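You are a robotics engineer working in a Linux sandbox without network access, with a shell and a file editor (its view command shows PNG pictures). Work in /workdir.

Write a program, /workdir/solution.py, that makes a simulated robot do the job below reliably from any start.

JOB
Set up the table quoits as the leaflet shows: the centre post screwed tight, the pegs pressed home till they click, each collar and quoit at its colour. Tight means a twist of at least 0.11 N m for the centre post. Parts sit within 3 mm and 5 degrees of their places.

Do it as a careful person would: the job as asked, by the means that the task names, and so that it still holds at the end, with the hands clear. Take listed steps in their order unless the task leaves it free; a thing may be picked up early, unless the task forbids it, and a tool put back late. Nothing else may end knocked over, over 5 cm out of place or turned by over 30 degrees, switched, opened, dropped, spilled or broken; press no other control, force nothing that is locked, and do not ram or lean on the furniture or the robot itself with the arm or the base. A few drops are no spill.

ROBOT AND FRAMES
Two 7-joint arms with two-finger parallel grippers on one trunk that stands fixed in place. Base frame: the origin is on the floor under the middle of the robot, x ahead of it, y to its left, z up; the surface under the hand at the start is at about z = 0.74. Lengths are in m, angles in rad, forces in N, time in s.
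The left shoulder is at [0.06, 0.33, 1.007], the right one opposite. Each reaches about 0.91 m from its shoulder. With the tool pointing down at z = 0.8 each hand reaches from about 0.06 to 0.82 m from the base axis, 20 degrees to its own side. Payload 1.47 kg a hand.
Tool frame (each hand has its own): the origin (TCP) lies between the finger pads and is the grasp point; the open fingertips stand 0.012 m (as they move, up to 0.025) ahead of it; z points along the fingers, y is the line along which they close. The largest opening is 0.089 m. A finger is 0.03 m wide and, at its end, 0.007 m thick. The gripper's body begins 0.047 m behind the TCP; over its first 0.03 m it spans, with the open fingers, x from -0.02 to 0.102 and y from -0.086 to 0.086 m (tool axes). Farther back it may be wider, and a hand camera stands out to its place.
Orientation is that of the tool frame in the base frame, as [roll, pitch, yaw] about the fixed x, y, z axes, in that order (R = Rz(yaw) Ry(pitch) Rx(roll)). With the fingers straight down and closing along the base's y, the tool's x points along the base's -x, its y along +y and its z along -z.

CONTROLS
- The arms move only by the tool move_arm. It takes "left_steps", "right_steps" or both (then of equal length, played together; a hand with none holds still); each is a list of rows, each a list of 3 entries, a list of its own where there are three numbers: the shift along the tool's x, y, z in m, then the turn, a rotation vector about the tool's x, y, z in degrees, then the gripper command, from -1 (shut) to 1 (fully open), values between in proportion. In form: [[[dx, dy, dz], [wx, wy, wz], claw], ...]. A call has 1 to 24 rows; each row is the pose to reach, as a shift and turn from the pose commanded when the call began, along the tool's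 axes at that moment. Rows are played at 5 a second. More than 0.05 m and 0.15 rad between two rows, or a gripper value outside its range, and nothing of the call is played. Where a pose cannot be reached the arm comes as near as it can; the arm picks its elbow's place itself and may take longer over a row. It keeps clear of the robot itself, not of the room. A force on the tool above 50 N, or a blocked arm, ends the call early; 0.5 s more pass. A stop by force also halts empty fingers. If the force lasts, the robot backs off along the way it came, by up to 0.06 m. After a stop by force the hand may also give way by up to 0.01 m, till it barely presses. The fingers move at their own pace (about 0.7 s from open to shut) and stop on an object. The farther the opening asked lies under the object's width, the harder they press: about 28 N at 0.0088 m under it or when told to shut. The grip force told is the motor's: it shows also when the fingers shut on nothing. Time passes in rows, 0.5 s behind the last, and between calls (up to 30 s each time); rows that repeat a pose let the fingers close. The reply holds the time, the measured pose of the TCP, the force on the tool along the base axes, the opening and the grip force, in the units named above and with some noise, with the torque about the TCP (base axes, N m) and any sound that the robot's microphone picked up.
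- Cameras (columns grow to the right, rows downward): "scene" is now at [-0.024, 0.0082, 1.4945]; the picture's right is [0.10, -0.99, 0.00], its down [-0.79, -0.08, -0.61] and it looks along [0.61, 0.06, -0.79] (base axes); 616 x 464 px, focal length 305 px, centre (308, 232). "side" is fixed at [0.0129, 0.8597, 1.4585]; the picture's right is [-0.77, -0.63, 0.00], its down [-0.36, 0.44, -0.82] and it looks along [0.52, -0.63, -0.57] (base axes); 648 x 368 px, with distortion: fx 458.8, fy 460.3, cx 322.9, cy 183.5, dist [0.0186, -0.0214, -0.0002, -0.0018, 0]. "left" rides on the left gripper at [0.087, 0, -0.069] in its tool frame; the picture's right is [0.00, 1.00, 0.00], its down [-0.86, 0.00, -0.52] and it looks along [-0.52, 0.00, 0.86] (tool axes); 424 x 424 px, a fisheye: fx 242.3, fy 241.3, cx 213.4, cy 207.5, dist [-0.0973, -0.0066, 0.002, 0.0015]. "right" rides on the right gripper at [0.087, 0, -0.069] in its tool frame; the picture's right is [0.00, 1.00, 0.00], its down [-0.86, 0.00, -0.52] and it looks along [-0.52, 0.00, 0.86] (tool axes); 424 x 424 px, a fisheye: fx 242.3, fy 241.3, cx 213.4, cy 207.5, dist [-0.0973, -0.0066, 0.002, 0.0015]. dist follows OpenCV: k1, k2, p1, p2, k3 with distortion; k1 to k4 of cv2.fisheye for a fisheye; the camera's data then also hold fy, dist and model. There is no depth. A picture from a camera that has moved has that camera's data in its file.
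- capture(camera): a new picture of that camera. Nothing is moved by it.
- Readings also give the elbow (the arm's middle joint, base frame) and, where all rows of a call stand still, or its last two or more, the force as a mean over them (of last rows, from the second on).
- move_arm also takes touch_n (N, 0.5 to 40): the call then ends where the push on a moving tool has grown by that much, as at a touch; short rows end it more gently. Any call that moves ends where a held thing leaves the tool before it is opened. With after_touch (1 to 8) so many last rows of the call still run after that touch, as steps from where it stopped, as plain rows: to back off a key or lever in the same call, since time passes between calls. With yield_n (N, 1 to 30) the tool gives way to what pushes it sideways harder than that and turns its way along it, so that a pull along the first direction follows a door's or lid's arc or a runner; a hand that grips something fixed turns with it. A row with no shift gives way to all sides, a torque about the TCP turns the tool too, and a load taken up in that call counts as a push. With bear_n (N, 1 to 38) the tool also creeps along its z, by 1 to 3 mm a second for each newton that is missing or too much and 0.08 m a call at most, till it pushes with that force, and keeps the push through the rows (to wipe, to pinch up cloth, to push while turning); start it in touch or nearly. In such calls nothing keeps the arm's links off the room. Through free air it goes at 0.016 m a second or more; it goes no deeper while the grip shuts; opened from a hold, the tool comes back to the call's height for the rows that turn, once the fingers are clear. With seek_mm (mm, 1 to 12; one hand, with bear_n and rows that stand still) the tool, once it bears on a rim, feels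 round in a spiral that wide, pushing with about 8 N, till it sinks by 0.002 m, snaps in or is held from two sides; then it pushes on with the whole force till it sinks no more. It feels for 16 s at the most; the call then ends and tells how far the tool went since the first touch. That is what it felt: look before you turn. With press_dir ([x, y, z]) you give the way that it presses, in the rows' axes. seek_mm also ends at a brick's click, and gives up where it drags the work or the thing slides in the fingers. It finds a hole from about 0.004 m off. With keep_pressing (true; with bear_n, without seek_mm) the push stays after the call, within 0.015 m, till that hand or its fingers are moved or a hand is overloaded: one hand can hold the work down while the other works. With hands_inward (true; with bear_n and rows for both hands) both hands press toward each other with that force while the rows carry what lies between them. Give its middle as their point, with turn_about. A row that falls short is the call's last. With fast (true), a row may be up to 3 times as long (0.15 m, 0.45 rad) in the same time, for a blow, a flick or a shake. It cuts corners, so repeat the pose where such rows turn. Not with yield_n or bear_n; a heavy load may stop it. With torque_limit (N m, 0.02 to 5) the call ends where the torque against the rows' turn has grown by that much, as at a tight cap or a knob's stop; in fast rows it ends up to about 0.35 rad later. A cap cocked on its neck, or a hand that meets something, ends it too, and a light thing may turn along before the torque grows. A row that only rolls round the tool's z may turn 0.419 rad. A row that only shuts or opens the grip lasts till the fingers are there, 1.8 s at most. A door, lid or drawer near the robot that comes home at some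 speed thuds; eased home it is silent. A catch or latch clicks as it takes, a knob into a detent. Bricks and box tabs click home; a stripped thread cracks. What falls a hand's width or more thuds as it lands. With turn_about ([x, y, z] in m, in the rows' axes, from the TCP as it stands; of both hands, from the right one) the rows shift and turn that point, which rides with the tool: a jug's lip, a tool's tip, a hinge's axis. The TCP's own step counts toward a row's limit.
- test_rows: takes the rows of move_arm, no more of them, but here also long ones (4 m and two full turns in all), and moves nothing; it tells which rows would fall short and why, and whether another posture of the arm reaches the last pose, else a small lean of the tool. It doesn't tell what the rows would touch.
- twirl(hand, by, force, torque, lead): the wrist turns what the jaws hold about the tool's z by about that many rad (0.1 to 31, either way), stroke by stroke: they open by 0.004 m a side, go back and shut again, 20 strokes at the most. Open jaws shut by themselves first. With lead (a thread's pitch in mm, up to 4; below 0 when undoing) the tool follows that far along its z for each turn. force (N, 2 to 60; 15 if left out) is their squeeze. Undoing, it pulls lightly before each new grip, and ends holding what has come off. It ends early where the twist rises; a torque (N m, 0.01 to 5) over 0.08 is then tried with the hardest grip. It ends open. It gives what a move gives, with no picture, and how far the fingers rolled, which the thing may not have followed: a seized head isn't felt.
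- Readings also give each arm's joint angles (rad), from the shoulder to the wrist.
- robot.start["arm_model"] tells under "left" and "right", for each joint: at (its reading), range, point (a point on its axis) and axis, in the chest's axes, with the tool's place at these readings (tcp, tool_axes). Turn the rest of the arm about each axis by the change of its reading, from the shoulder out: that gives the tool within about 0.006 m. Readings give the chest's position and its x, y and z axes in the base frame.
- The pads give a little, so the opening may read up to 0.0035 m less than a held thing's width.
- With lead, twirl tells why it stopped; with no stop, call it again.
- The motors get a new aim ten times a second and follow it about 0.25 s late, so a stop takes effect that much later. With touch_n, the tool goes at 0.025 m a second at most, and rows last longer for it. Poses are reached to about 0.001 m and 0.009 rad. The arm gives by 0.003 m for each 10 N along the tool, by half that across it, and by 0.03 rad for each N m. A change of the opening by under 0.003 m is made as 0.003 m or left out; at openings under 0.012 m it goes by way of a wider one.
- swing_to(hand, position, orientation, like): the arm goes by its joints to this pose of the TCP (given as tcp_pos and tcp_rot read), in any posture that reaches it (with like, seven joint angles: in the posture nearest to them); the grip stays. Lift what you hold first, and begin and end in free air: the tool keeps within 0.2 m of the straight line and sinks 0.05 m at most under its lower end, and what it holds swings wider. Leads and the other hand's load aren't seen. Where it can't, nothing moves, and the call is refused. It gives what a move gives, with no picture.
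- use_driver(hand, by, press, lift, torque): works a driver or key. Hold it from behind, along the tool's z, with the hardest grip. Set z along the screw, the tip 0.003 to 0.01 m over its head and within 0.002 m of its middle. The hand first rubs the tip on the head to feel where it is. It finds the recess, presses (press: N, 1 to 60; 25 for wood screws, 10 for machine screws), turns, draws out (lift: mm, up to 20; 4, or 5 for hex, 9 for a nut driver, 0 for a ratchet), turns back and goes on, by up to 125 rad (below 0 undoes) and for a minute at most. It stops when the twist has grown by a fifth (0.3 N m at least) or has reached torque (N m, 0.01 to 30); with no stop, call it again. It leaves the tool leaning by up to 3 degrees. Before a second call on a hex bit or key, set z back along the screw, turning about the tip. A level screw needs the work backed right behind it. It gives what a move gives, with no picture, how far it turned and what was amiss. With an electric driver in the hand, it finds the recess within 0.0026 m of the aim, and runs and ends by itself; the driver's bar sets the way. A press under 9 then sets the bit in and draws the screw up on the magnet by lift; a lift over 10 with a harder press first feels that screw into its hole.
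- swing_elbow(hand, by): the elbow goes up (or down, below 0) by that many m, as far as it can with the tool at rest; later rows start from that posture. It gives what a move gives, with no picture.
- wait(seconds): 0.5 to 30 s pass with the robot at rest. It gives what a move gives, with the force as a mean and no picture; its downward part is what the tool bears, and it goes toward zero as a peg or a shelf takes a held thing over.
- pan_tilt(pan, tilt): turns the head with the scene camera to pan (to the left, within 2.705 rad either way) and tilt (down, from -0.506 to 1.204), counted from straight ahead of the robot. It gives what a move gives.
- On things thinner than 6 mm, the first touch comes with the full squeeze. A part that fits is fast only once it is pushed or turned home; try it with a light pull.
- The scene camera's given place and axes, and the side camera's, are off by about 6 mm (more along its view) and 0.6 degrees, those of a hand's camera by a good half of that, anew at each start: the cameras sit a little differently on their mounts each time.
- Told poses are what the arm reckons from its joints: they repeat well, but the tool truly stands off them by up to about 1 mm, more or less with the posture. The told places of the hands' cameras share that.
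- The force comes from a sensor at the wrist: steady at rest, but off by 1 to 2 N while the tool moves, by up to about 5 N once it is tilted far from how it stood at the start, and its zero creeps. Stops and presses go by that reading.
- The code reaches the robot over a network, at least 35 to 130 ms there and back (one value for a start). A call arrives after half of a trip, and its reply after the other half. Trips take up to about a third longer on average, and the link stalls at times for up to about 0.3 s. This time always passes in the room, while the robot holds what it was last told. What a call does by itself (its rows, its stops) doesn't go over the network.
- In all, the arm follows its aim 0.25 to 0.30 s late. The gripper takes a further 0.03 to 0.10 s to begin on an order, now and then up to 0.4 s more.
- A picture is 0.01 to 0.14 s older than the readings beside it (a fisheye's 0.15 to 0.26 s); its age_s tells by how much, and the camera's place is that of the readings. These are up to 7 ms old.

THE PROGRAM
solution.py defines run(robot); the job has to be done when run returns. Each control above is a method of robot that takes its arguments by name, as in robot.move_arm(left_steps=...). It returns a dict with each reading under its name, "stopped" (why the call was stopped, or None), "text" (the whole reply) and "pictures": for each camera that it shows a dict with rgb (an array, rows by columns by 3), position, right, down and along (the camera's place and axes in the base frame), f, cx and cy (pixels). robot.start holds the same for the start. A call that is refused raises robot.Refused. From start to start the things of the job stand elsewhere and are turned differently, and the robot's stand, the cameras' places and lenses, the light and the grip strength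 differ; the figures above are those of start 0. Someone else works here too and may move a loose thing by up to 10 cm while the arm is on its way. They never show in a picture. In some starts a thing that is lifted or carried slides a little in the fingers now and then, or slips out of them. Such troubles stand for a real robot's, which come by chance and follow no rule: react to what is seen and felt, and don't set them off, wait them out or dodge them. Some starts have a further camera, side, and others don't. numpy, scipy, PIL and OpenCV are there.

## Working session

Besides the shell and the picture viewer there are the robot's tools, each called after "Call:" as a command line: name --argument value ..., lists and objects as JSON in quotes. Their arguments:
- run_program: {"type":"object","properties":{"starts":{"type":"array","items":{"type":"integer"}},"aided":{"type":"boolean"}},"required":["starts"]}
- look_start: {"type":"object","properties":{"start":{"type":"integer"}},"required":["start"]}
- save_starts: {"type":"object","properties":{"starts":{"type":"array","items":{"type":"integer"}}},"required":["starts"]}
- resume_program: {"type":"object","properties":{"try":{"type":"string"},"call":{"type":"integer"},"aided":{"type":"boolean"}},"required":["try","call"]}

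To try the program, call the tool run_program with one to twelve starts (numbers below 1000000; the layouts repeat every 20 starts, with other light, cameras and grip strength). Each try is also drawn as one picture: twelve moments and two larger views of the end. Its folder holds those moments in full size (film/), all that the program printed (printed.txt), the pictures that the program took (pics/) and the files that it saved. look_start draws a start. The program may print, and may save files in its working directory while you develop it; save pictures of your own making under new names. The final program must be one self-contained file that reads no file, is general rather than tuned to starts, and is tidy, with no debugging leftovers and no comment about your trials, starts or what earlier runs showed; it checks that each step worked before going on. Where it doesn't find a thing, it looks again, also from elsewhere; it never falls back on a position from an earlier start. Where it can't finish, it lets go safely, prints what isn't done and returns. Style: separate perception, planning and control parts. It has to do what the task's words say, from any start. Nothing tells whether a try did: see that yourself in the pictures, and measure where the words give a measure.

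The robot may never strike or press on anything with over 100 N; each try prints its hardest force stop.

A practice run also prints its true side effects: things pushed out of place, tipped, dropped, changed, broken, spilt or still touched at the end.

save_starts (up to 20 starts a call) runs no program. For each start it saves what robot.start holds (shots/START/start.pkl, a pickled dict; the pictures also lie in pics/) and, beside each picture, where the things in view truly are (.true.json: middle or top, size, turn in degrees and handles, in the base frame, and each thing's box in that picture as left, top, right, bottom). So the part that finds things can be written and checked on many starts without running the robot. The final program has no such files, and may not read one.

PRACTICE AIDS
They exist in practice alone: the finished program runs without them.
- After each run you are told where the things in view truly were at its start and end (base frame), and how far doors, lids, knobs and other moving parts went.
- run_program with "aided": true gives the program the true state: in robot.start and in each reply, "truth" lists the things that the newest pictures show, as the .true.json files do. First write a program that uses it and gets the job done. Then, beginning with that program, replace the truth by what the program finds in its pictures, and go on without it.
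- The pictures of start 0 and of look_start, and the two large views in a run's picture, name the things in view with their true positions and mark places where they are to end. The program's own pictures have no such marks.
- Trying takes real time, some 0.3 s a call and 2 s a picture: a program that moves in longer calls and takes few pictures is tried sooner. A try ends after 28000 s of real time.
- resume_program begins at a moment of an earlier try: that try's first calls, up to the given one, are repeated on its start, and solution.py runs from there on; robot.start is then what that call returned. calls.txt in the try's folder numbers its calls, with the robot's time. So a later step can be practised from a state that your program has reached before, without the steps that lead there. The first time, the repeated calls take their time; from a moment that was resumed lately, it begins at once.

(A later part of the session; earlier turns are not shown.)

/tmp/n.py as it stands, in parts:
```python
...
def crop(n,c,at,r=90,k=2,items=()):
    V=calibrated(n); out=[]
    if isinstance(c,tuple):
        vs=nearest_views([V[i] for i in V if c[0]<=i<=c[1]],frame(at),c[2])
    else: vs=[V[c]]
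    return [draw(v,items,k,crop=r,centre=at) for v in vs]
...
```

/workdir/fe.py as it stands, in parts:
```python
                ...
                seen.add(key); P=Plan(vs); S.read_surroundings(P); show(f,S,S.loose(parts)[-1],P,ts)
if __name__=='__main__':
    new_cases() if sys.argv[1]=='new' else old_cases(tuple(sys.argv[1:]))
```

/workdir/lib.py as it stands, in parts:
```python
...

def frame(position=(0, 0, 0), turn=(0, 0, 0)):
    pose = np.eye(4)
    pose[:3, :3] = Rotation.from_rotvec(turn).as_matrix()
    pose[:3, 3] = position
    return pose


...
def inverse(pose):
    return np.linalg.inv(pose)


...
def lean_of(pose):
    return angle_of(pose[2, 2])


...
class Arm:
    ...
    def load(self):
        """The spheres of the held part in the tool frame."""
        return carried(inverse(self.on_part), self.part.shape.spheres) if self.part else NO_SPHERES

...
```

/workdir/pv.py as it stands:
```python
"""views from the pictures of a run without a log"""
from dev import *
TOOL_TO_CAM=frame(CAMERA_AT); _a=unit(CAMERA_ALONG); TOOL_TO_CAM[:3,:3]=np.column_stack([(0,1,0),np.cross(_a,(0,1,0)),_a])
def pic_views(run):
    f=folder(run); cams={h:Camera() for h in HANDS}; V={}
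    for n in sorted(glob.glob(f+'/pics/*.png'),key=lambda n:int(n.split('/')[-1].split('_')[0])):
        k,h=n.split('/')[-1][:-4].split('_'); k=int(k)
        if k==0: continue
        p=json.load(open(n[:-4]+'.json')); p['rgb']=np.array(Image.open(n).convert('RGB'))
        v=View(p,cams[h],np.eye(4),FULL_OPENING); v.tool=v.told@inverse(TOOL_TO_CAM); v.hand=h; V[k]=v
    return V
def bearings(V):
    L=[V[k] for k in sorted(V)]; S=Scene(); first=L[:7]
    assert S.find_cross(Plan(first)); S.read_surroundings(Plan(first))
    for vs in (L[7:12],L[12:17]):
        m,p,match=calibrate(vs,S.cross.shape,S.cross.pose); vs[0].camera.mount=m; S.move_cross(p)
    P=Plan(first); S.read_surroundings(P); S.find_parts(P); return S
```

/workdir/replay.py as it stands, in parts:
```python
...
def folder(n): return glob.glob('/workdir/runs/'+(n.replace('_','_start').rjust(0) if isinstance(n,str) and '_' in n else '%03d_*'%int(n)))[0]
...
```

Call:
run_program --starts '[170,171,172,173,174,175]'

```text
start 170: the program ran to its end; ended at 937 s after 530 calls; force stops 0; side effects: none; picture: runs/061_start170/film.png
truly, at the start (base frame, m): lower cross bar middle [0.705, 0.1, 0.757], turned -90.0 degrees; upper cross bar middle [0.824, 0.433, 0.75], turned -90.0 degrees; red collar middle [0.655, 0.378, 0.754], turned -83.0 degrees; red quoit middle [0.702, -0.371, 0.753], turned 29.0 degrees; blue collar middle [0.749, 0.638, 0.746], turned -44.0 degrees; blue quoit middle [0.589, -0.142, 0.753], turned -78.0 degrees; yellow collar middle [0.662, 0.325, 0.754], turned -83.0 degrees; yellow quoit middle [0.699, -0.266, 0.753], turned -111.0 degrees; green collar middle [0.648, 0.432, 0.754], turned -83.0 degrees; green quoit middle [0.585, -0.252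, 0.753], turned 36.0 degrees; white collar middle [0.597, 0.473, 0.754], turned -106.0 degrees; white quoit middle [0.755, -0.17, 0.753], turned -38.0 degrees; centre post middle [0.746, 0.339, 0.79], turned -83.0 degrees; peg middle [0.72, 0.542, 0.788], turned -83.0 degrees; peg middle [0.726, 0.492, 0.788], turned -83.0 degrees; peg middle [0.732, 0.443, 0.788], turned -83.0 degrees
truly, at the end (base frame, m): lower cross bar middle [0.704, 0.098, 0.757], turned -91.0 degrees; upper cross bar middle [0.704, 0.098, 0.75], turned -1.0 degrees; red collar middle [0.705, 0.188, 0.767], turned -92.0 degrees; red quoit middle [0.705, 0.189, 0.766], turned -22.0 degrees; blue collar middle [0.703, 0.008, 0.767], turned -98.0 degrees; blue quoit middle [0.703, 0.008, 0.766], turned -68.0 degrees; yellow collar middle [0.614, 0.099, 0.766], turned -53.0 degrees; yellow quoit middle [0.615, 0.099, 0.765], turned -82.0 degrees; green collar middle [0.795, 0.097, 0.766], turned -176.0 degrees; green quoit middle [0.794, 0.097, 0.765], turned 5.0 degrees; white collar middle [0.704, 0.099, 0.766], turned -134.0 degrees; white quoit middle [0.703, 0.098, 0.766], turned -10.0 degrees; centre post middle [0.704, 0.098, 0.802], turned -122.0 degrees; peg middle [0.705, 0.188, 0.785], turned -113.0 degrees; peg middle [0.614, 0.099, 0.785], turned -162.0 degrees; peg middle [0.795, 0.097, 0.785], turned -154.0 degrees
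The table quoits are set up.

start 171: the program ran to its end; ended at 1711 s after 661 calls; force stops 0; side effects: none; picture: runs/061_start171/film.png
truly, at the start (base frame, m): lower cross bar middle [0.655, 0.1, 0.757], turned -90.0 degrees; upper cross bar middle [0.534, 0.442, 0.758], turned 115.0 degrees; red collar middle [0.65, 0.355, 0.754], turned 80.0 degrees; red quoit middle [0.643, -0.345, 0.753], turned -42.0 degrees; blue collar middle [0.733, 0.609, 0.746], turned 179.0 degrees; blue quoit middle [0.453, -0.132, 0.752], turned 103.0 degrees; yellow collar middle [0.675, 0.286, 0.754], turned -104.0 degrees; yellow quoit middle [0.649, -0.237, 0.753], turned -63.0 degrees; green collar middle [0.632, 0.407, 0.754], turned -89.0 degrees; green quoit middle [0.497, -0.283, 0.753], turned -173.0 degrees; white collar middle [0.649, 0.458, 0.754], turned -34.0 degrees; white quoit middle [0.607, -0.151, 0.753], turned -79.0 degrees; centre post middle [0.719, 0.304, 0.79], turned -89.0 degrees; peg middle [0.714, 0.509, 0.788], turned -89.0 degrees; peg middle [0.715, 0.459, 0.788], turned -89.0 degrees; peg middle [0.717, 0.409, 0.788], turned -89.0 degrees
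truly, at the end (base frame, m): lower cross bar middle [0.652, 0.101, 0.757], turned -92.0 degrees; upper cross bar middle [0.652, 0.101, 0.75], turned -1.0 degrees; red collar middle [0.65, 0.355, 0.754], turned 81.0 degrees; red quoit middle [0.643, -0.345, 0.753], turned -42.0 degrees; blue collar middle [0.733, 0.609, 0.746], turned 179.0 degrees; blue quoit middle [0.453, -0.132, 0.752], turned 103.0 degrees; yellow collar middle [0.675, 0.286, 0.754], turned -104.0 degrees; yellow quoit middle [0.649, -0.237, 0.753], turned -63.0 degrees; green collar middle [0.632, 0.407, 0.754], turned -89.0 degrees; green quoit middle [0.497, -0.283, 0.753], turned -173.0 degrees; white collar middle [0.649, 0.458, 0.754], turned -34.0 degrees; white quoit middle [0.607, -0.151, 0.753], turned -79.0 degrees; centre post middle [0.652, 0.101, 0.802], turned -119.0 degrees; peg middle [0.967, 0.388, 0.747], turned -176.0 degrees; peg middle [0.562, 0.103, 0.786], turned -159.0 degrees; peg middle [0.742, 0.098, 0.785], turned 180.0 degrees
Setback while trying to put in the peg for red: the peg for red left the fingers.
Setback while trying to put in the peg for red: the fingers shut to 0.0000 m on the peg for red.
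Setback while trying to put in the peg for red: the fingers shut to 0.0000 m on the peg for red.
Setback while trying to put in the peg for red: the peg for red is not where it was.
Setback while trying to put in the peg for red: the fingers shut to 0.0000 m on the peg for red.
Setback while trying to put in the peg for red: the fingers shut to 0.0000 m on the peg for red.
Setback while trying to put in the peg for red: the fingers shut to 0.0000 m on the peg for red.
Setback while trying to put in the peg for red: the peg for red is not where it was.
Setback while trying to put in the peg for red: the fingers shut to 0.0000 m on the peg for red.
Stopped: 9 attempts to put in the peg for red have failed.
Not done: put in the peg for red; press home the peg for red; put on the blue collar; put on the green collar; put on the yellow collar; put on the red collar; put on the white collar; put on the blue quoit; put on the green quoit; put on the yellow quoit; put on the red quoit; put on the white quoit.

start 172: the program ran to its end; ended at 1329 s after 689 calls; force stops 0; side effects: none; picture: runs/061_start172/film.png
truly, at the start (base frame, m): lower cross bar middle [0.605, 0.15, 0.757], turned -90.0 degrees; upper cross bar middle [0.432, 0.467, 0.758], turned 103.0 degrees; red collar middle [0.56, 0.411, 0.754], turned -90.0 degrees; red quoit middle [0.527, -0.384, 0.745], turned 177.0 degrees; blue collar middle [0.577, 0.659, 0.746], turned -61.0 degrees; blue quoit middle [0.46, -0.078, 0.753], turned 46.0 degrees; yellow collar middle [0.56, 0.357, 0.754], turned -90.0 degrees; yellow quoit middle [0.602, -0.201, 0.753], turned -83.0 degrees; green collar middle [0.548, 0.46, 0.754], turned -145.0 degrees; green quoit middle [0.476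, -0.187, 0.753], turned -167.0 degrees; white collar middle [0.56, 0.519, 0.754], turned -90.0 degrees; white quoit middle [0.595, -0.066, 0.753], turned -96.0 degrees; centre post middle [0.645, 0.36, 0.79], turned -90.0 degrees; peg middle [0.645, 0.565, 0.788], turned -90.0 degrees; peg middle [0.645, 0.515, 0.788], turned -90.0 degrees; peg middle [0.645, 0.465, 0.788], turned -90.0 degrees
truly, at the end (base frame, m): lower cross bar middle [0.602, 0.159, 0.757], turned -89.0 degrees; upper cross bar middle [0.601, 0.158, 0.75], turned 1.0 degrees; red collar middle [0.601, 0.249, 0.767], turned -110.0 degrees; red quoit middle [0.6, 0.249, 0.766], turned 167.0 degrees; blue collar middle [0.603, 0.069, 0.767], turned -120.0 degrees; blue quoit middle [0.604, 0.069, 0.766], turned 43.0 degrees; yellow collar middle [0.512, 0.157, 0.766], turned -159.0 degrees; yellow quoit middle [0.513, 0.157, 0.765], turned -13.0 degrees; green collar middle [0.691, 0.16, 0.766], turned 97.0 degrees; green quoit middle [0.692, 0.159, 0.765], turned -165.0 degrees; white collar middle [0.602, 0.159, 0.766], turned -13.0 degrees; white quoit middle [0.601, 0.158, 0.766], turned -94.0 degrees; centre post middle [0.602, 0.159, 0.802], turned -127.0 degrees; peg middle [0.6, 0.249, 0.785], turned -120.0 degrees; peg middle [0.511, 0.157, 0.786], turned -158.0 degrees; peg middle [0.691, 0.16, 0.785], turned -178.0 degrees
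Setback while trying to put on the blue collar: no hand can take the blue collar.
Setback while trying to put on the blue collar: no hand can take the blue collar.
Setback while trying to put on the blue collar: no hand can take the blue collar.
Setback while trying to put on the white collar: the white collar left the fingers.
Setback while trying to put on the blue quoit: the blue quoit is not where it was.
The table quoits are set up.

start 173: the program ran to its end; ended at 1027 s after 541 calls; force stops 0; side effects: none; picture: runs/061_start173/film.png
truly, at the start (base frame, m): lower cross bar middle [0.605, -0.05, 0.757], turned -90.0 degrees; upper cross bar middle [0.467, 0.29, 0.758], turned 98.0 degrees; red collar middle [0.605, 0.212, 0.754], turned -74.0 degrees; red quoit middle [0.73, -0.437, 0.745], turned 124.0 degrees; blue collar middle [0.608, 0.485, 0.746], turned -36.0 degrees; blue quoit middle [0.506, -0.25, 0.753], turned -175.0 degrees; yellow collar middle [0.594, 0.15, 0.754], turned -76.0 degrees; yellow quoit middle [0.578, -0.424, 0.753], turned 162.0 degrees; green collar middle [0.568, 0.263, 0.754], turned -94.0 degrees; green quoit middle [0.48, -0.428, 0.753], turned -90.0 degrees; white collar middle [0.603, 0.306, 0.754], turned 82.0 degrees; white quoit middle [0.602, -0.284, 0.753], turned -94.0 degrees; centre post middle [0.644, 0.152, 0.79], turned -94.0 degrees; peg middle [0.66, 0.357, 0.788], turned -94.0 degrees; peg middle [0.656, 0.307, 0.788], turned -94.0 degrees; peg middle [0.652, 0.257, 0.788], turned -94.0 degrees
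truly, at the end (base frame, m): lower cross bar middle [0.605, -0.051, 0.757], turned -90.0 degrees; upper cross bar middle [0.606, -0.051, 0.75], turned 0.0 degrees; red collar middle [0.605, 0.039, 0.767], turned -97.0 degrees; red quoit middle [0.606, 0.039, 0.766], turned 163.0 degrees; blue collar middle [0.606, -0.14, 0.767], turned -40.0 degrees; blue quoit middle [0.606, -0.141, 0.766], turned -164.0 degrees; yellow collar middle [0.516, -0.052, 0.766], turned -97.0 degrees; yellow quoit middle [0.516, -0.052, 0.765], turned -157.0 degrees; green collar middle [0.696, -0.051, 0.766], turned -35.0 degrees; green quoit middle [0.696, -0.052, 0.765], turned 50.0 degrees; white collar middle [0.605, -0.05, 0.766], turned 36.0 degrees; white quoit middle [0.606, -0.052, 0.766], turned -66.0 degrees; centre post middle [0.605, -0.051, 0.802], turned -123.0 degrees; peg middle [0.605, 0.039, 0.785], turned -125.0 degrees; peg middle [0.516, -0.051, 0.786], turned 177.0 degrees; peg middle [0.696, -0.051, 0.785], turned -64.0 degrees
Setback while trying to put on the blue collar: the blue collar left the fingers.
The table quoits are set up.

start 174: the program ran to its end; ended at 1368 s after 718 calls; force stops 0; side effects: none; picture: runs/061_start174/film.png
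truly, at the start (base frame, m): lower cross bar middle [0.605, 0.05, 0.757], turned -90.0 degrees; upper cross bar middle [0.8, 0.492, 0.75], turned 118.0 degrees; red collar middle [0.54, 0.313, 0.754], turned -93.0 degrees; red quoit middle [0.651, -0.356, 0.753], turned -156.0 degrees; blue collar middle [0.507, 0.584, 0.746], turned -126.0 degrees; blue quoit middle [0.474, -0.201, 0.753], turned 157.0 degrees; yellow collar middle [0.476, 0.245, 0.754], turned 158.0 degrees; yellow quoit middle [0.559, -0.284, 0.753], turned 79.0 degrees; green collar middle [0.582, 0.366, 0.754], turned -98.0 degrees; green quoit middle [0.431, -0.309, 0.75], turned -51.0 degrees; white collar middle [0.545, 0.421, 0.754], turned -93.0 degrees; white quoit middle [0.621, -0.164, 0.753], turned -120.0 degrees; centre post middle [0.622, 0.258, 0.79], turned -93.0 degrees; peg middle [0.632, 0.463, 0.788], turned -93.0 degrees; peg middle [0.63, 0.413, 0.788], turned -93.0 degrees; peg middle [0.627, 0.363, 0.788], turned -93.0 degrees
truly, at the end (base frame, m): lower cross bar middle [0.6, 0.05, 0.757], turned -92.0 degrees; upper cross bar middle [0.6, 0.05, 0.75], turned -2.0 degrees; red collar middle [0.604, 0.14, 0.767], turned -118.0 degrees; red quoit middle [0.603, 0.141, 0.766], turned -169.0 degrees; blue collar middle [0.596, -0.039, 0.767], turned 170.0 degrees; blue quoit middle [0.597, -0.04, 0.766], turned 175.0 degrees; yellow collar middle [0.51, 0.054, 0.766], turned -159.0 degrees; yellow quoit middle [0.511, 0.054, 0.765], turned 107.0 degrees; green collar middle [0.689, 0.047, 0.766], turned -134.0 degrees; green quoit middle [0.69, 0.046, 0.765], turned -82.0 degrees; white collar middle [0.6, 0.051, 0.766], turned -153.0 degrees; white quoit middle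 [0.599, 0.05, 0.766], turned -124.0 degrees; centre post middle [0.6, 0.05, 0.802], turned -134.0 degrees; peg middle [0.51, 0.054, 0.785], turned -134.0 degrees; peg middle [0.605, 0.14, 0.789], turned -79.0 degrees; peg middle [0.689, 0.047, 0.785], turned -166.0 degrees
Setback while trying to put in the peg for yellow: the peg for yellow left the fingers.
Setback while trying to put in the peg for red: the fingers shut to 0.0000 m on the peg for red.
Setback while trying to put in the peg for red: no hand can take the peg for red.
Setback while trying to put in the peg for red: no hand can take the peg for red.
Setback while trying to put on the blue collar: no hand can take the blue collar.
Setback while trying to put on the green collar: the green collar left the fingers.
The table quoits are set up.

start 175: the program ran to its end; ended at 1496 s after 820 calls; force stops 0; side effects: quoit peg0 on the floor; picture: runs/061_start175/film.png
truly, at the start (base frame, m): lower cross bar middle [0.605, 0.0, 0.757], turned -90.0 degrees; upper cross bar middle [0.475, 0.315, 0.758], turned -90.0 degrees; red collar middle [0.59, 0.258, 0.754], turned 0.0 degrees; red quoit middle [0.618, -0.451, 0.753], turned -6.0 degrees; blue collar middle [0.578, 0.457, 0.752], turned 104.0 degrees; blue quoit middle [0.492, -0.27, 0.753], turned 147.0 degrees; yellow collar middle [0.56, 0.207, 0.754], turned -90.0 degrees; yellow quoit middle [0.613, -0.337, 0.753], turned -101.0 degrees; green collar middle [0.56, 0.315, 0.754], turned -90.0 degrees; green quoit middle [0.486, -0.369, 0.753], turned -46.0 degrees; white collar middle [0.6, 0.37, 0.754], turned -136.0 degrees; white quoit middle [0.629, -0.254, 0.753], turned -101.0 degrees; centre post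 middle [0.645, 0.21, 0.79], turned -90.0 degrees; peg middle [0.645, 0.415, 0.788], turned -90.0 degrees; peg middle [0.645, 0.365, 0.788], turned -90.0 degrees; peg middle [0.645, 0.315, 0.788], turned -90.0 degrees
truly, at the end (base frame, m): lower cross bar middle [0.616, 0.01, 0.757], turned -89.0 degrees; upper cross bar middle [0.616, 0.01, 0.75], turned 1.0 degrees; red collar middle [0.614, 0.1, 0.767], turned -8.0 degrees; red quoit middle [0.614, 0.1, 0.766], turned -15.0 degrees; blue collar middle [0.618, -0.08, 0.767], turned -16.0 degrees; blue quoit middle [0.618, -0.079, 0.766], turned 159.0 degrees; yellow collar middle [0.527, 0.008, 0.766], turned 154.0 degrees; yellow quoit middle [0.526, 0.008, 0.765], turned -99.0 degrees; green collar middle [0.706, 0.012, 0.766], turned -8.0 degrees; green quoit middle [0.707, 0.012, 0.765], turned 99.0 degrees; white collar middle [0.616, 0.01, 0.766], turned -166.0 degrees; white quoit middle [0.616, 0.01, 0.766], turned 146.0 degrees; centre post middle [0.616, 0.01, 0.802], turned -98.0 degrees; peg middle [0.456, 0.321, 0.007], turned 150.0 degrees; peg middle [0.706, 0.012, 0.785], turned -166.0 degrees; peg middle [0.618, -0.08, 0.785], turned -82.0 degrees
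Setback while trying to put in the peg for blue: the peg for blue left the fingers.
Setback while trying to put on the yellow collar: the yellow collar did not go in.
Setback while trying to put on the yellow collar: the yellow collar left the fingers.
Setback while trying to put on the yellow collar: the yellow collar does not seem to be at its place.
The table quoits are set up.
```

```bash
cd /workdir; cmp solution.py old/final_060.py && echo same; ls runs/061_start174/film runs/061_start175/film; head -c 1500 runs/061_start174/printed.txt
```

```text
same
runs/061_start174/film:
00_0s.png
01_45s.png
02_92s.png
03_147s.png
04_216s.png
05_315s.png
06_435s.png
07_612s.png
08_866s.png
09_1021s.png
10_1197s.png
11_1368s.png

runs/061_start175/film:
00_0s.png
01_43s.png
02_99s.png
03_169s.png
04_235s.png
05_366s.png
06_507s.png
07_776s.png
08_911s.png
09_1072s.png
10_1326s.png
11_1496s.png
Setback while trying to put in the peg for yellow: the peg for yellow left the fingers.
Setback while trying to put in the peg for red: the fingers shut to 0.0000 m on the peg for red.
Setback while trying to put in the peg for red: no hand can take the peg for red.
Setback while trying to put in the peg for red: no hand can take the peg for red.
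Setback while trying to put on the blue collar: no hand can take the blue collar.
Setback while trying to put on the green collar: the green collar left the fingers.
The table quoits are set up.
```

View /workdir/runs/061_start175/film.png

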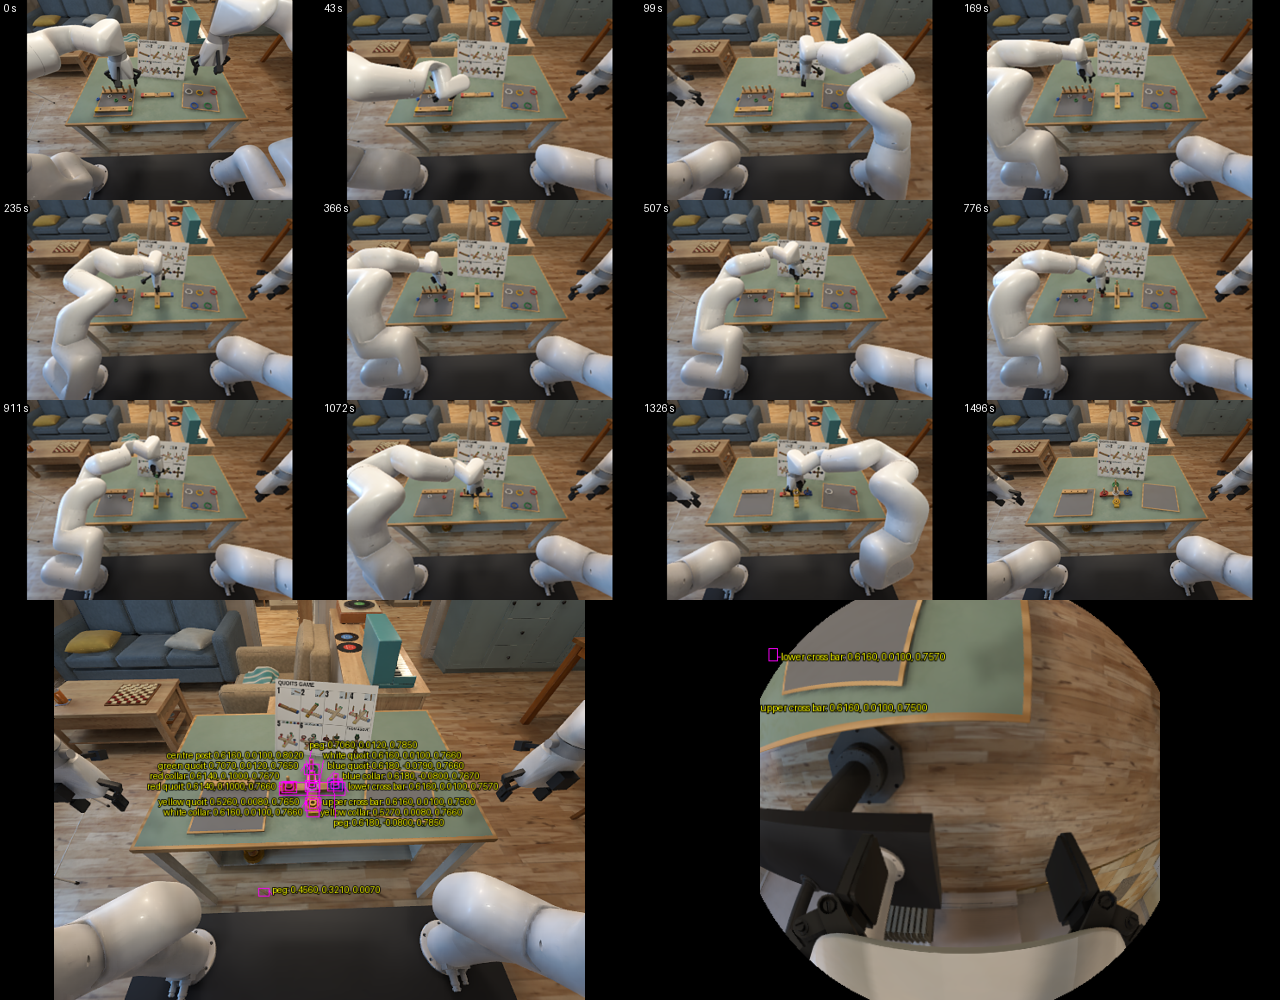

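View /workdir/runs/061_start174/film.png

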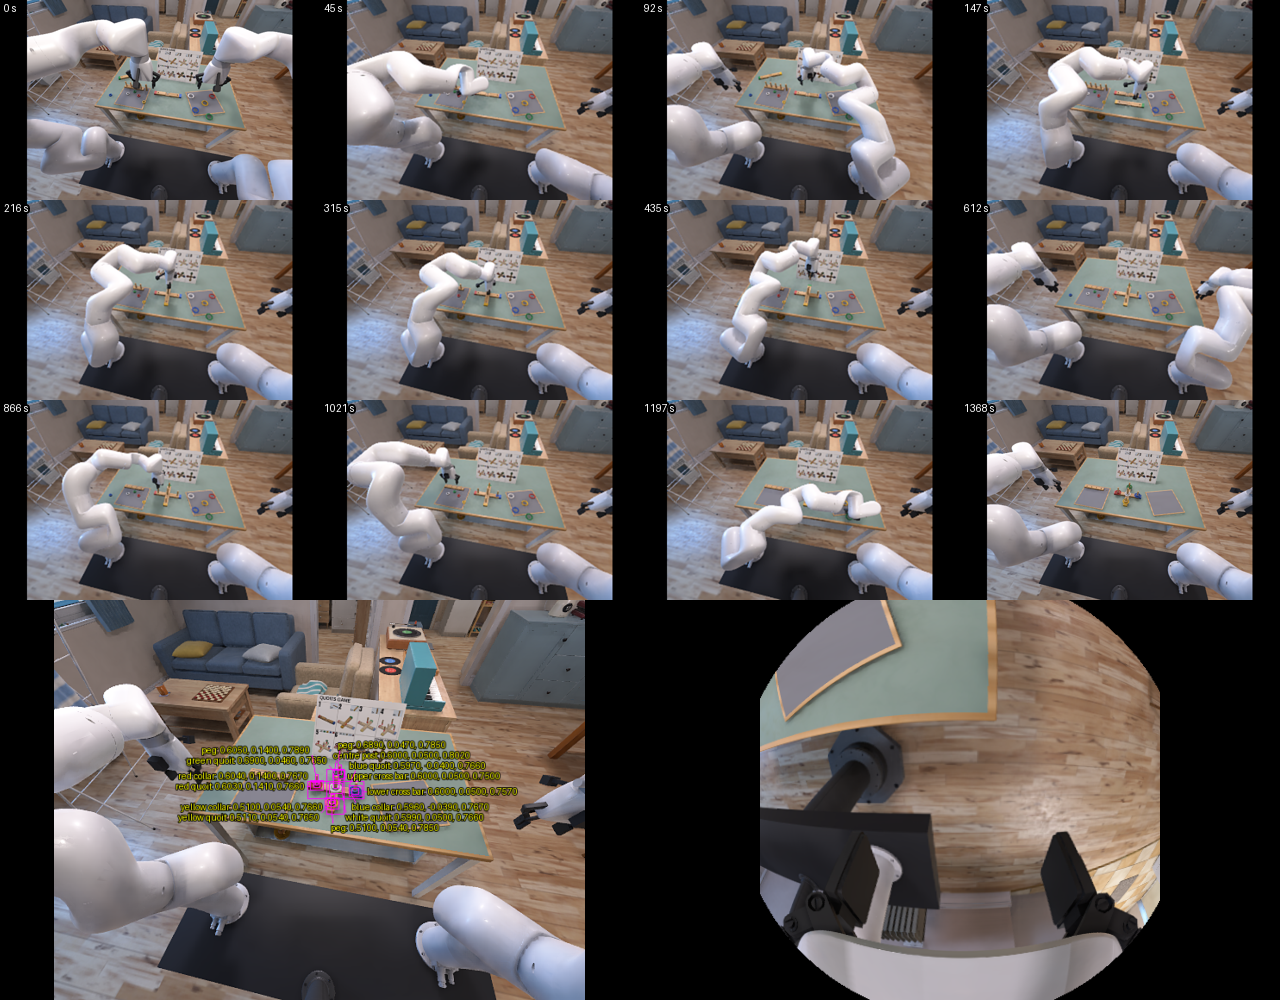

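```bash
cd /workdir; cat > pl.py <<'EOF'
"""pl.py RUN [first last]: the pictures of a final-build run with call number, time and TCP;  pm(run, ids) montage"""
import sys
from pv import *
def table(run):
    f=folder(run); calls=[l.split() for l in open(f+'/calls.txt')]; caps=[c for c in calls if c[3]=='capture']
    names=[n for n in sorted(glob.glob(f+'/pics/*.png'),key=lambda n:int(n.split('/')[-1].split('_')[0])) if not n.split('/')[-1].startswith('000')]
    out=[]
    for i,(n,c) in enumerate(zip(names,caps)):
        p=json.load(open(n[:-4]+'.json')); T=frame(p['position']); T[:3,:3]=np.column_stack([p['right'],p['down'],p['along']]); T=T@inverse(TOOL_TO_CAM)
        out.append((i,int(c[0]),float(c[1]),n,T))
    return out
def pm(run,ids,crop=(60,100,364,404),scale=1.05,cols=4,out='/tmp/m.png'):
    R=table(run); ims=[]
    for i in ids:
        im=np.array(Image.open(R[i][3]).convert('RGB'))[crop[1]:crop[3],crop[0]:crop[2]]; im=cv2.resize(im,None,fx=scale,fy=scale,interpolation=cv2.INTER_CUBIC)
        cv2.putText(im,'%d c%d'%(i,R[i][1]),(4,16),0,.55,(255,255,0),2); ims.append(im)
    while len(ims)%cols: ims.append(0*ims[0])
    Image.fromarray(np.vstack([np.hstack(ims[i:i+cols]) for i in range(0,len(ims),cols)])).save(out)
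if __name__=='__main__':
    a,b=(int(sys.argv[2]),int(sys.argv[3])) if len(sys.argv)>2 else (0,9999)
    for i,c,t,n,T in table(sys.argv[1])[a:b]:
        if T[2,3]<0.93: print(i,'c%d'%c,int(t),n.split('_')[-1][0],T[:3,3].round(3),'tilt',round(180-np.degrees(lean_of(T))))
EOF
python3 pl.py 061_175 28 125
```

```text
28 c87 192 l [0.606 0.001 0.883] tilt 0
29 c89 198 l [0.607 0.    0.879] tilt 1
30 c181 358 l [0.644 0.265 0.883] tilt 0
31 c184 362 l [0.644 0.265 0.84 ] tilt 1
32 c189 368 l [0.644 0.266 0.829] tilt 1
36 c201 395 l [0.463 0.522 0.93 ] tilt 46
38 c205 403 l [0.471 0.224 0.93 ] tilt 46
40 c209 433 l [0.645 0.316 0.882] tilt 0
41 c212 436 l [0.645 0.315 0.839] tilt 0
42 c217 442 l [0.644 0.316 0.83 ] tilt 1
43 c220 449 l [ 0.605 -0.087  0.917] tilt 1
44 c225 455 l [ 0.604 -0.087  0.855] tilt 0
45 c246 483 l [ 0.603 -0.086  0.883] tilt 0
46 c248 488 l [0.646 0.365 0.885] tilt 8
47 c251 491 l [0.645 0.364 0.838] tilt 8
48 c256 497 l [0.646 0.365 0.829] tilt 8
49 c259 504 l [0.698 0.    0.917] tilt 8
50 c262 507 l [0.698 0.002 0.855] tilt 8
51 c281 532 l [0.696 0.001 0.885] tilt 8
52 c283 536 l [0.644 0.415 0.883] tilt 1
53 c286 539 l [0.644 0.415 0.839] tilt 0
54 c291 546 l [0.644 0.415 0.828] tilt 0
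55 c294 553 l [0.517 0.006 0.916] tilt 1
56 c299 559 l [0.513 0.007 0.854] tilt 0
57 c421 726 l [0.507 0.006 0.883] tilt 0
58 c446 770 l [0.615 0.105 0.882] tilt 0
59 c449 774 l [0.613 0.107 0.816] tilt 0
60 c454 781 l [0.613 0.108 0.805] tilt 0
61 c461 799 l [0.439 0.093 0.883] tilt 58
62 c464 803 l [0.442 0.095 0.797] tilt 58
63 c469 809 l [0.441 0.095 0.787] tilt 58
64 c472 817 l [0.622 0.108 0.927] tilt 32
65 c475 820 l [0.624 0.109 0.865] tilt 32
66 c500 855 l [0.623 0.111 0.887] tilt 32
67 c502 859 l [0.579 0.47  0.886] tilt 13
68 c505 863 l [0.579 0.471 0.8  ] tilt 17
69 c510 869 l [0.579 0.472 0.79 ] tilt 20
70 c513 877 l [ 0.607 -0.086  0.886] tilt 8
71 c520 891 l [ 0.606 -0.088  0.884] tilt 8
72 c522 896 l [0.56  0.314 0.884] tilt 8
73 c525 899 l [0.559 0.314 0.805] tilt 8
74 c530 905 l [0.56  0.313 0.796] tilt 8
75 c532 911 l [0.7   0.001 0.886] tilt 8
76 c539 923 l [0.699 0.002 0.883] tilt 8
77 c541 927 l [0.56  0.208 0.881] tilt 0
78 c544 930 l [0.56  0.207 0.803] tilt 0
79 c549 937 l [0.56  0.208 0.794] tilt 0
80 c551 941 l [0.517 0.013 0.884] tilt 0
84 c573 1017 l [0.463 0.522 0.929] tilt 46
86 c577 1026 l [0.47  0.225 0.929] tilt 46
88 c582 1043 l [0.6   0.163 0.884] tilt 8
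89 c585 1047 l [0.6   0.163 0.798] tilt 8
90 c590 1053 l [0.6   0.163 0.788] tilt 8
91 c593 1060 l [0.52  0.013 0.886] tilt 8
92 c603 1098 l [0.518 0.011 0.884] tilt 8
96 c614 1122 l [0.464 0.522 0.929] tilt 46
98 c618 1131 l [0.471 0.224 0.929] tilt 46
100 c622 1152 l [0.513 0.012 0.882] tilt 0
101 c625 1156 l [0.514 0.011 0.815] tilt 0
102 c630 1162 l [0.515 0.011 0.806] tilt 0
103 c632 1166 l [0.525 0.008 0.884] tilt 0
104 c638 1177 l [0.526 0.008 0.882] tilt 0
105 c640 1180 l [0.589 0.26  0.881] tilt 0
106 c643 1183 l [0.589 0.259 0.803] tilt 1
107 c648 1190 l [0.589 0.259 0.794] tilt 0
108 c650 1194 l [0.613 0.1   0.884] tilt 0
109 c654 1202 l [0.613 0.1   0.882] tilt 1
110 c656 1206 l [0.599 0.372 0.882] tilt 0
111 c659 1210 l [0.599 0.371 0.803] tilt 0
112 c664 1216 l [0.601 0.371 0.793] tilt 0
113 c667 1223 l [0.616 0.01  0.883] tilt 0
114 c671 1231 l [0.616 0.01  0.882] tilt 0
115 c675 1244 r [ 0.492 -0.269  0.876] tilt 0
116 c678 1247 r [ 0.491 -0.269  0.801] tilt 0
117 c683 1254 r [ 0.492 -0.269  0.791] tilt 0
118 c685 1259 r [ 0.619 -0.081  0.881] tilt 0
119 c693 1270 r [ 0.619 -0.08   0.876] tilt 0
120 c695 1276 r [ 0.487 -0.373  0.88 ] tilt 14
121 c698 1279 r [ 0.486 -0.373  0.803] tilt 14
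122 c703 1286 r [ 0.486 -0.372  0.794] tilt 14
123 c706 1294 r [0.709 0.015 0.883] tilt 14
124 c715 1306 r [0.71  0.014 0.88 ] tilt 14
```

```bash
cd /workdir; python3 -c "
from pl import *
pm('061_175',[52,53,54,55,56,57,58,64,66,80,91,92])"; sed -n '292,425p' runs/061_start175/calls.txt | awk '{printf "%s:%s%s ", $1,$2,($4=="move_arm"?"":$4)}'
```

```text
292:551.8 293:553.2 294:553.2capture 295:554.7 296:556.1 297:557.5 298:559.4 299:559.4capture 300:561.0 301:562.4 302:563.8 303:565.2 304:568.0 305:569.4 306:570.8 307:572.1 308:573.5 309:574.8 310:576.2 311:577.6 312:579.0 313:580.5 314:581.8 315:583.2 316:584.5 317:585.9 318:587.3 319:588.6 320:590.0 321:591.3 322:592.7 323:594.0 324:595.4 325:596.7 326:598.1 327:599.4 328:600.8 329:602.1 330:603.5 331:605.0 332:606.4 333:607.8 334:609.1 335:610.5 336:612.0 337:613.4 338:614.8 339:616.1 340:617.5 341:618.8 342:620.2 343:621.5 344:622.9 345:624.3 346:625.7 347:627.1 348:628.5 349:629.9 350:631.3 351:632.7 352:634.1 353:635.4 354:636.8 355:638.1 356:639.5 357:641.0 358:642.4 359:643.7 360:645.1 361:646.5 362:647.9 363:649.3 364:650.7 365:652.1 366:653.4 367:654.8 368:656.2 369:657.6 370:658.9 371:660.3 372:661.8 373:663.2 374:664.5 375:666.0 376:667.3 377:668.7 378:670.1 379:671.5 380:672.9 381:674.3 382:675.7 383:677.1 384:678.5 385:679.9 386:681.3 387:682.7 388:684.1 389:685.5 390:686.9 391:688.3 392:689.7 393:691.1 394:692.5 395:693.9 396:695.3 397:696.7 398:698.0 399:699.4 400:700.8 401:702.2 402:703.6 403:705.0 404:706.5 405:707.9 406:709.3 407:710.8 408:712.0 409:713.2 410:714.4 411:715.6 412:716.8 413:718.0 414:719.2 415:720.4 416:721.6 417:722.8 418:724.0 419:725.1 420:726.9 421:726.9capture 422:731.6 423:736.3 424:738.0 425:739.2 
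```

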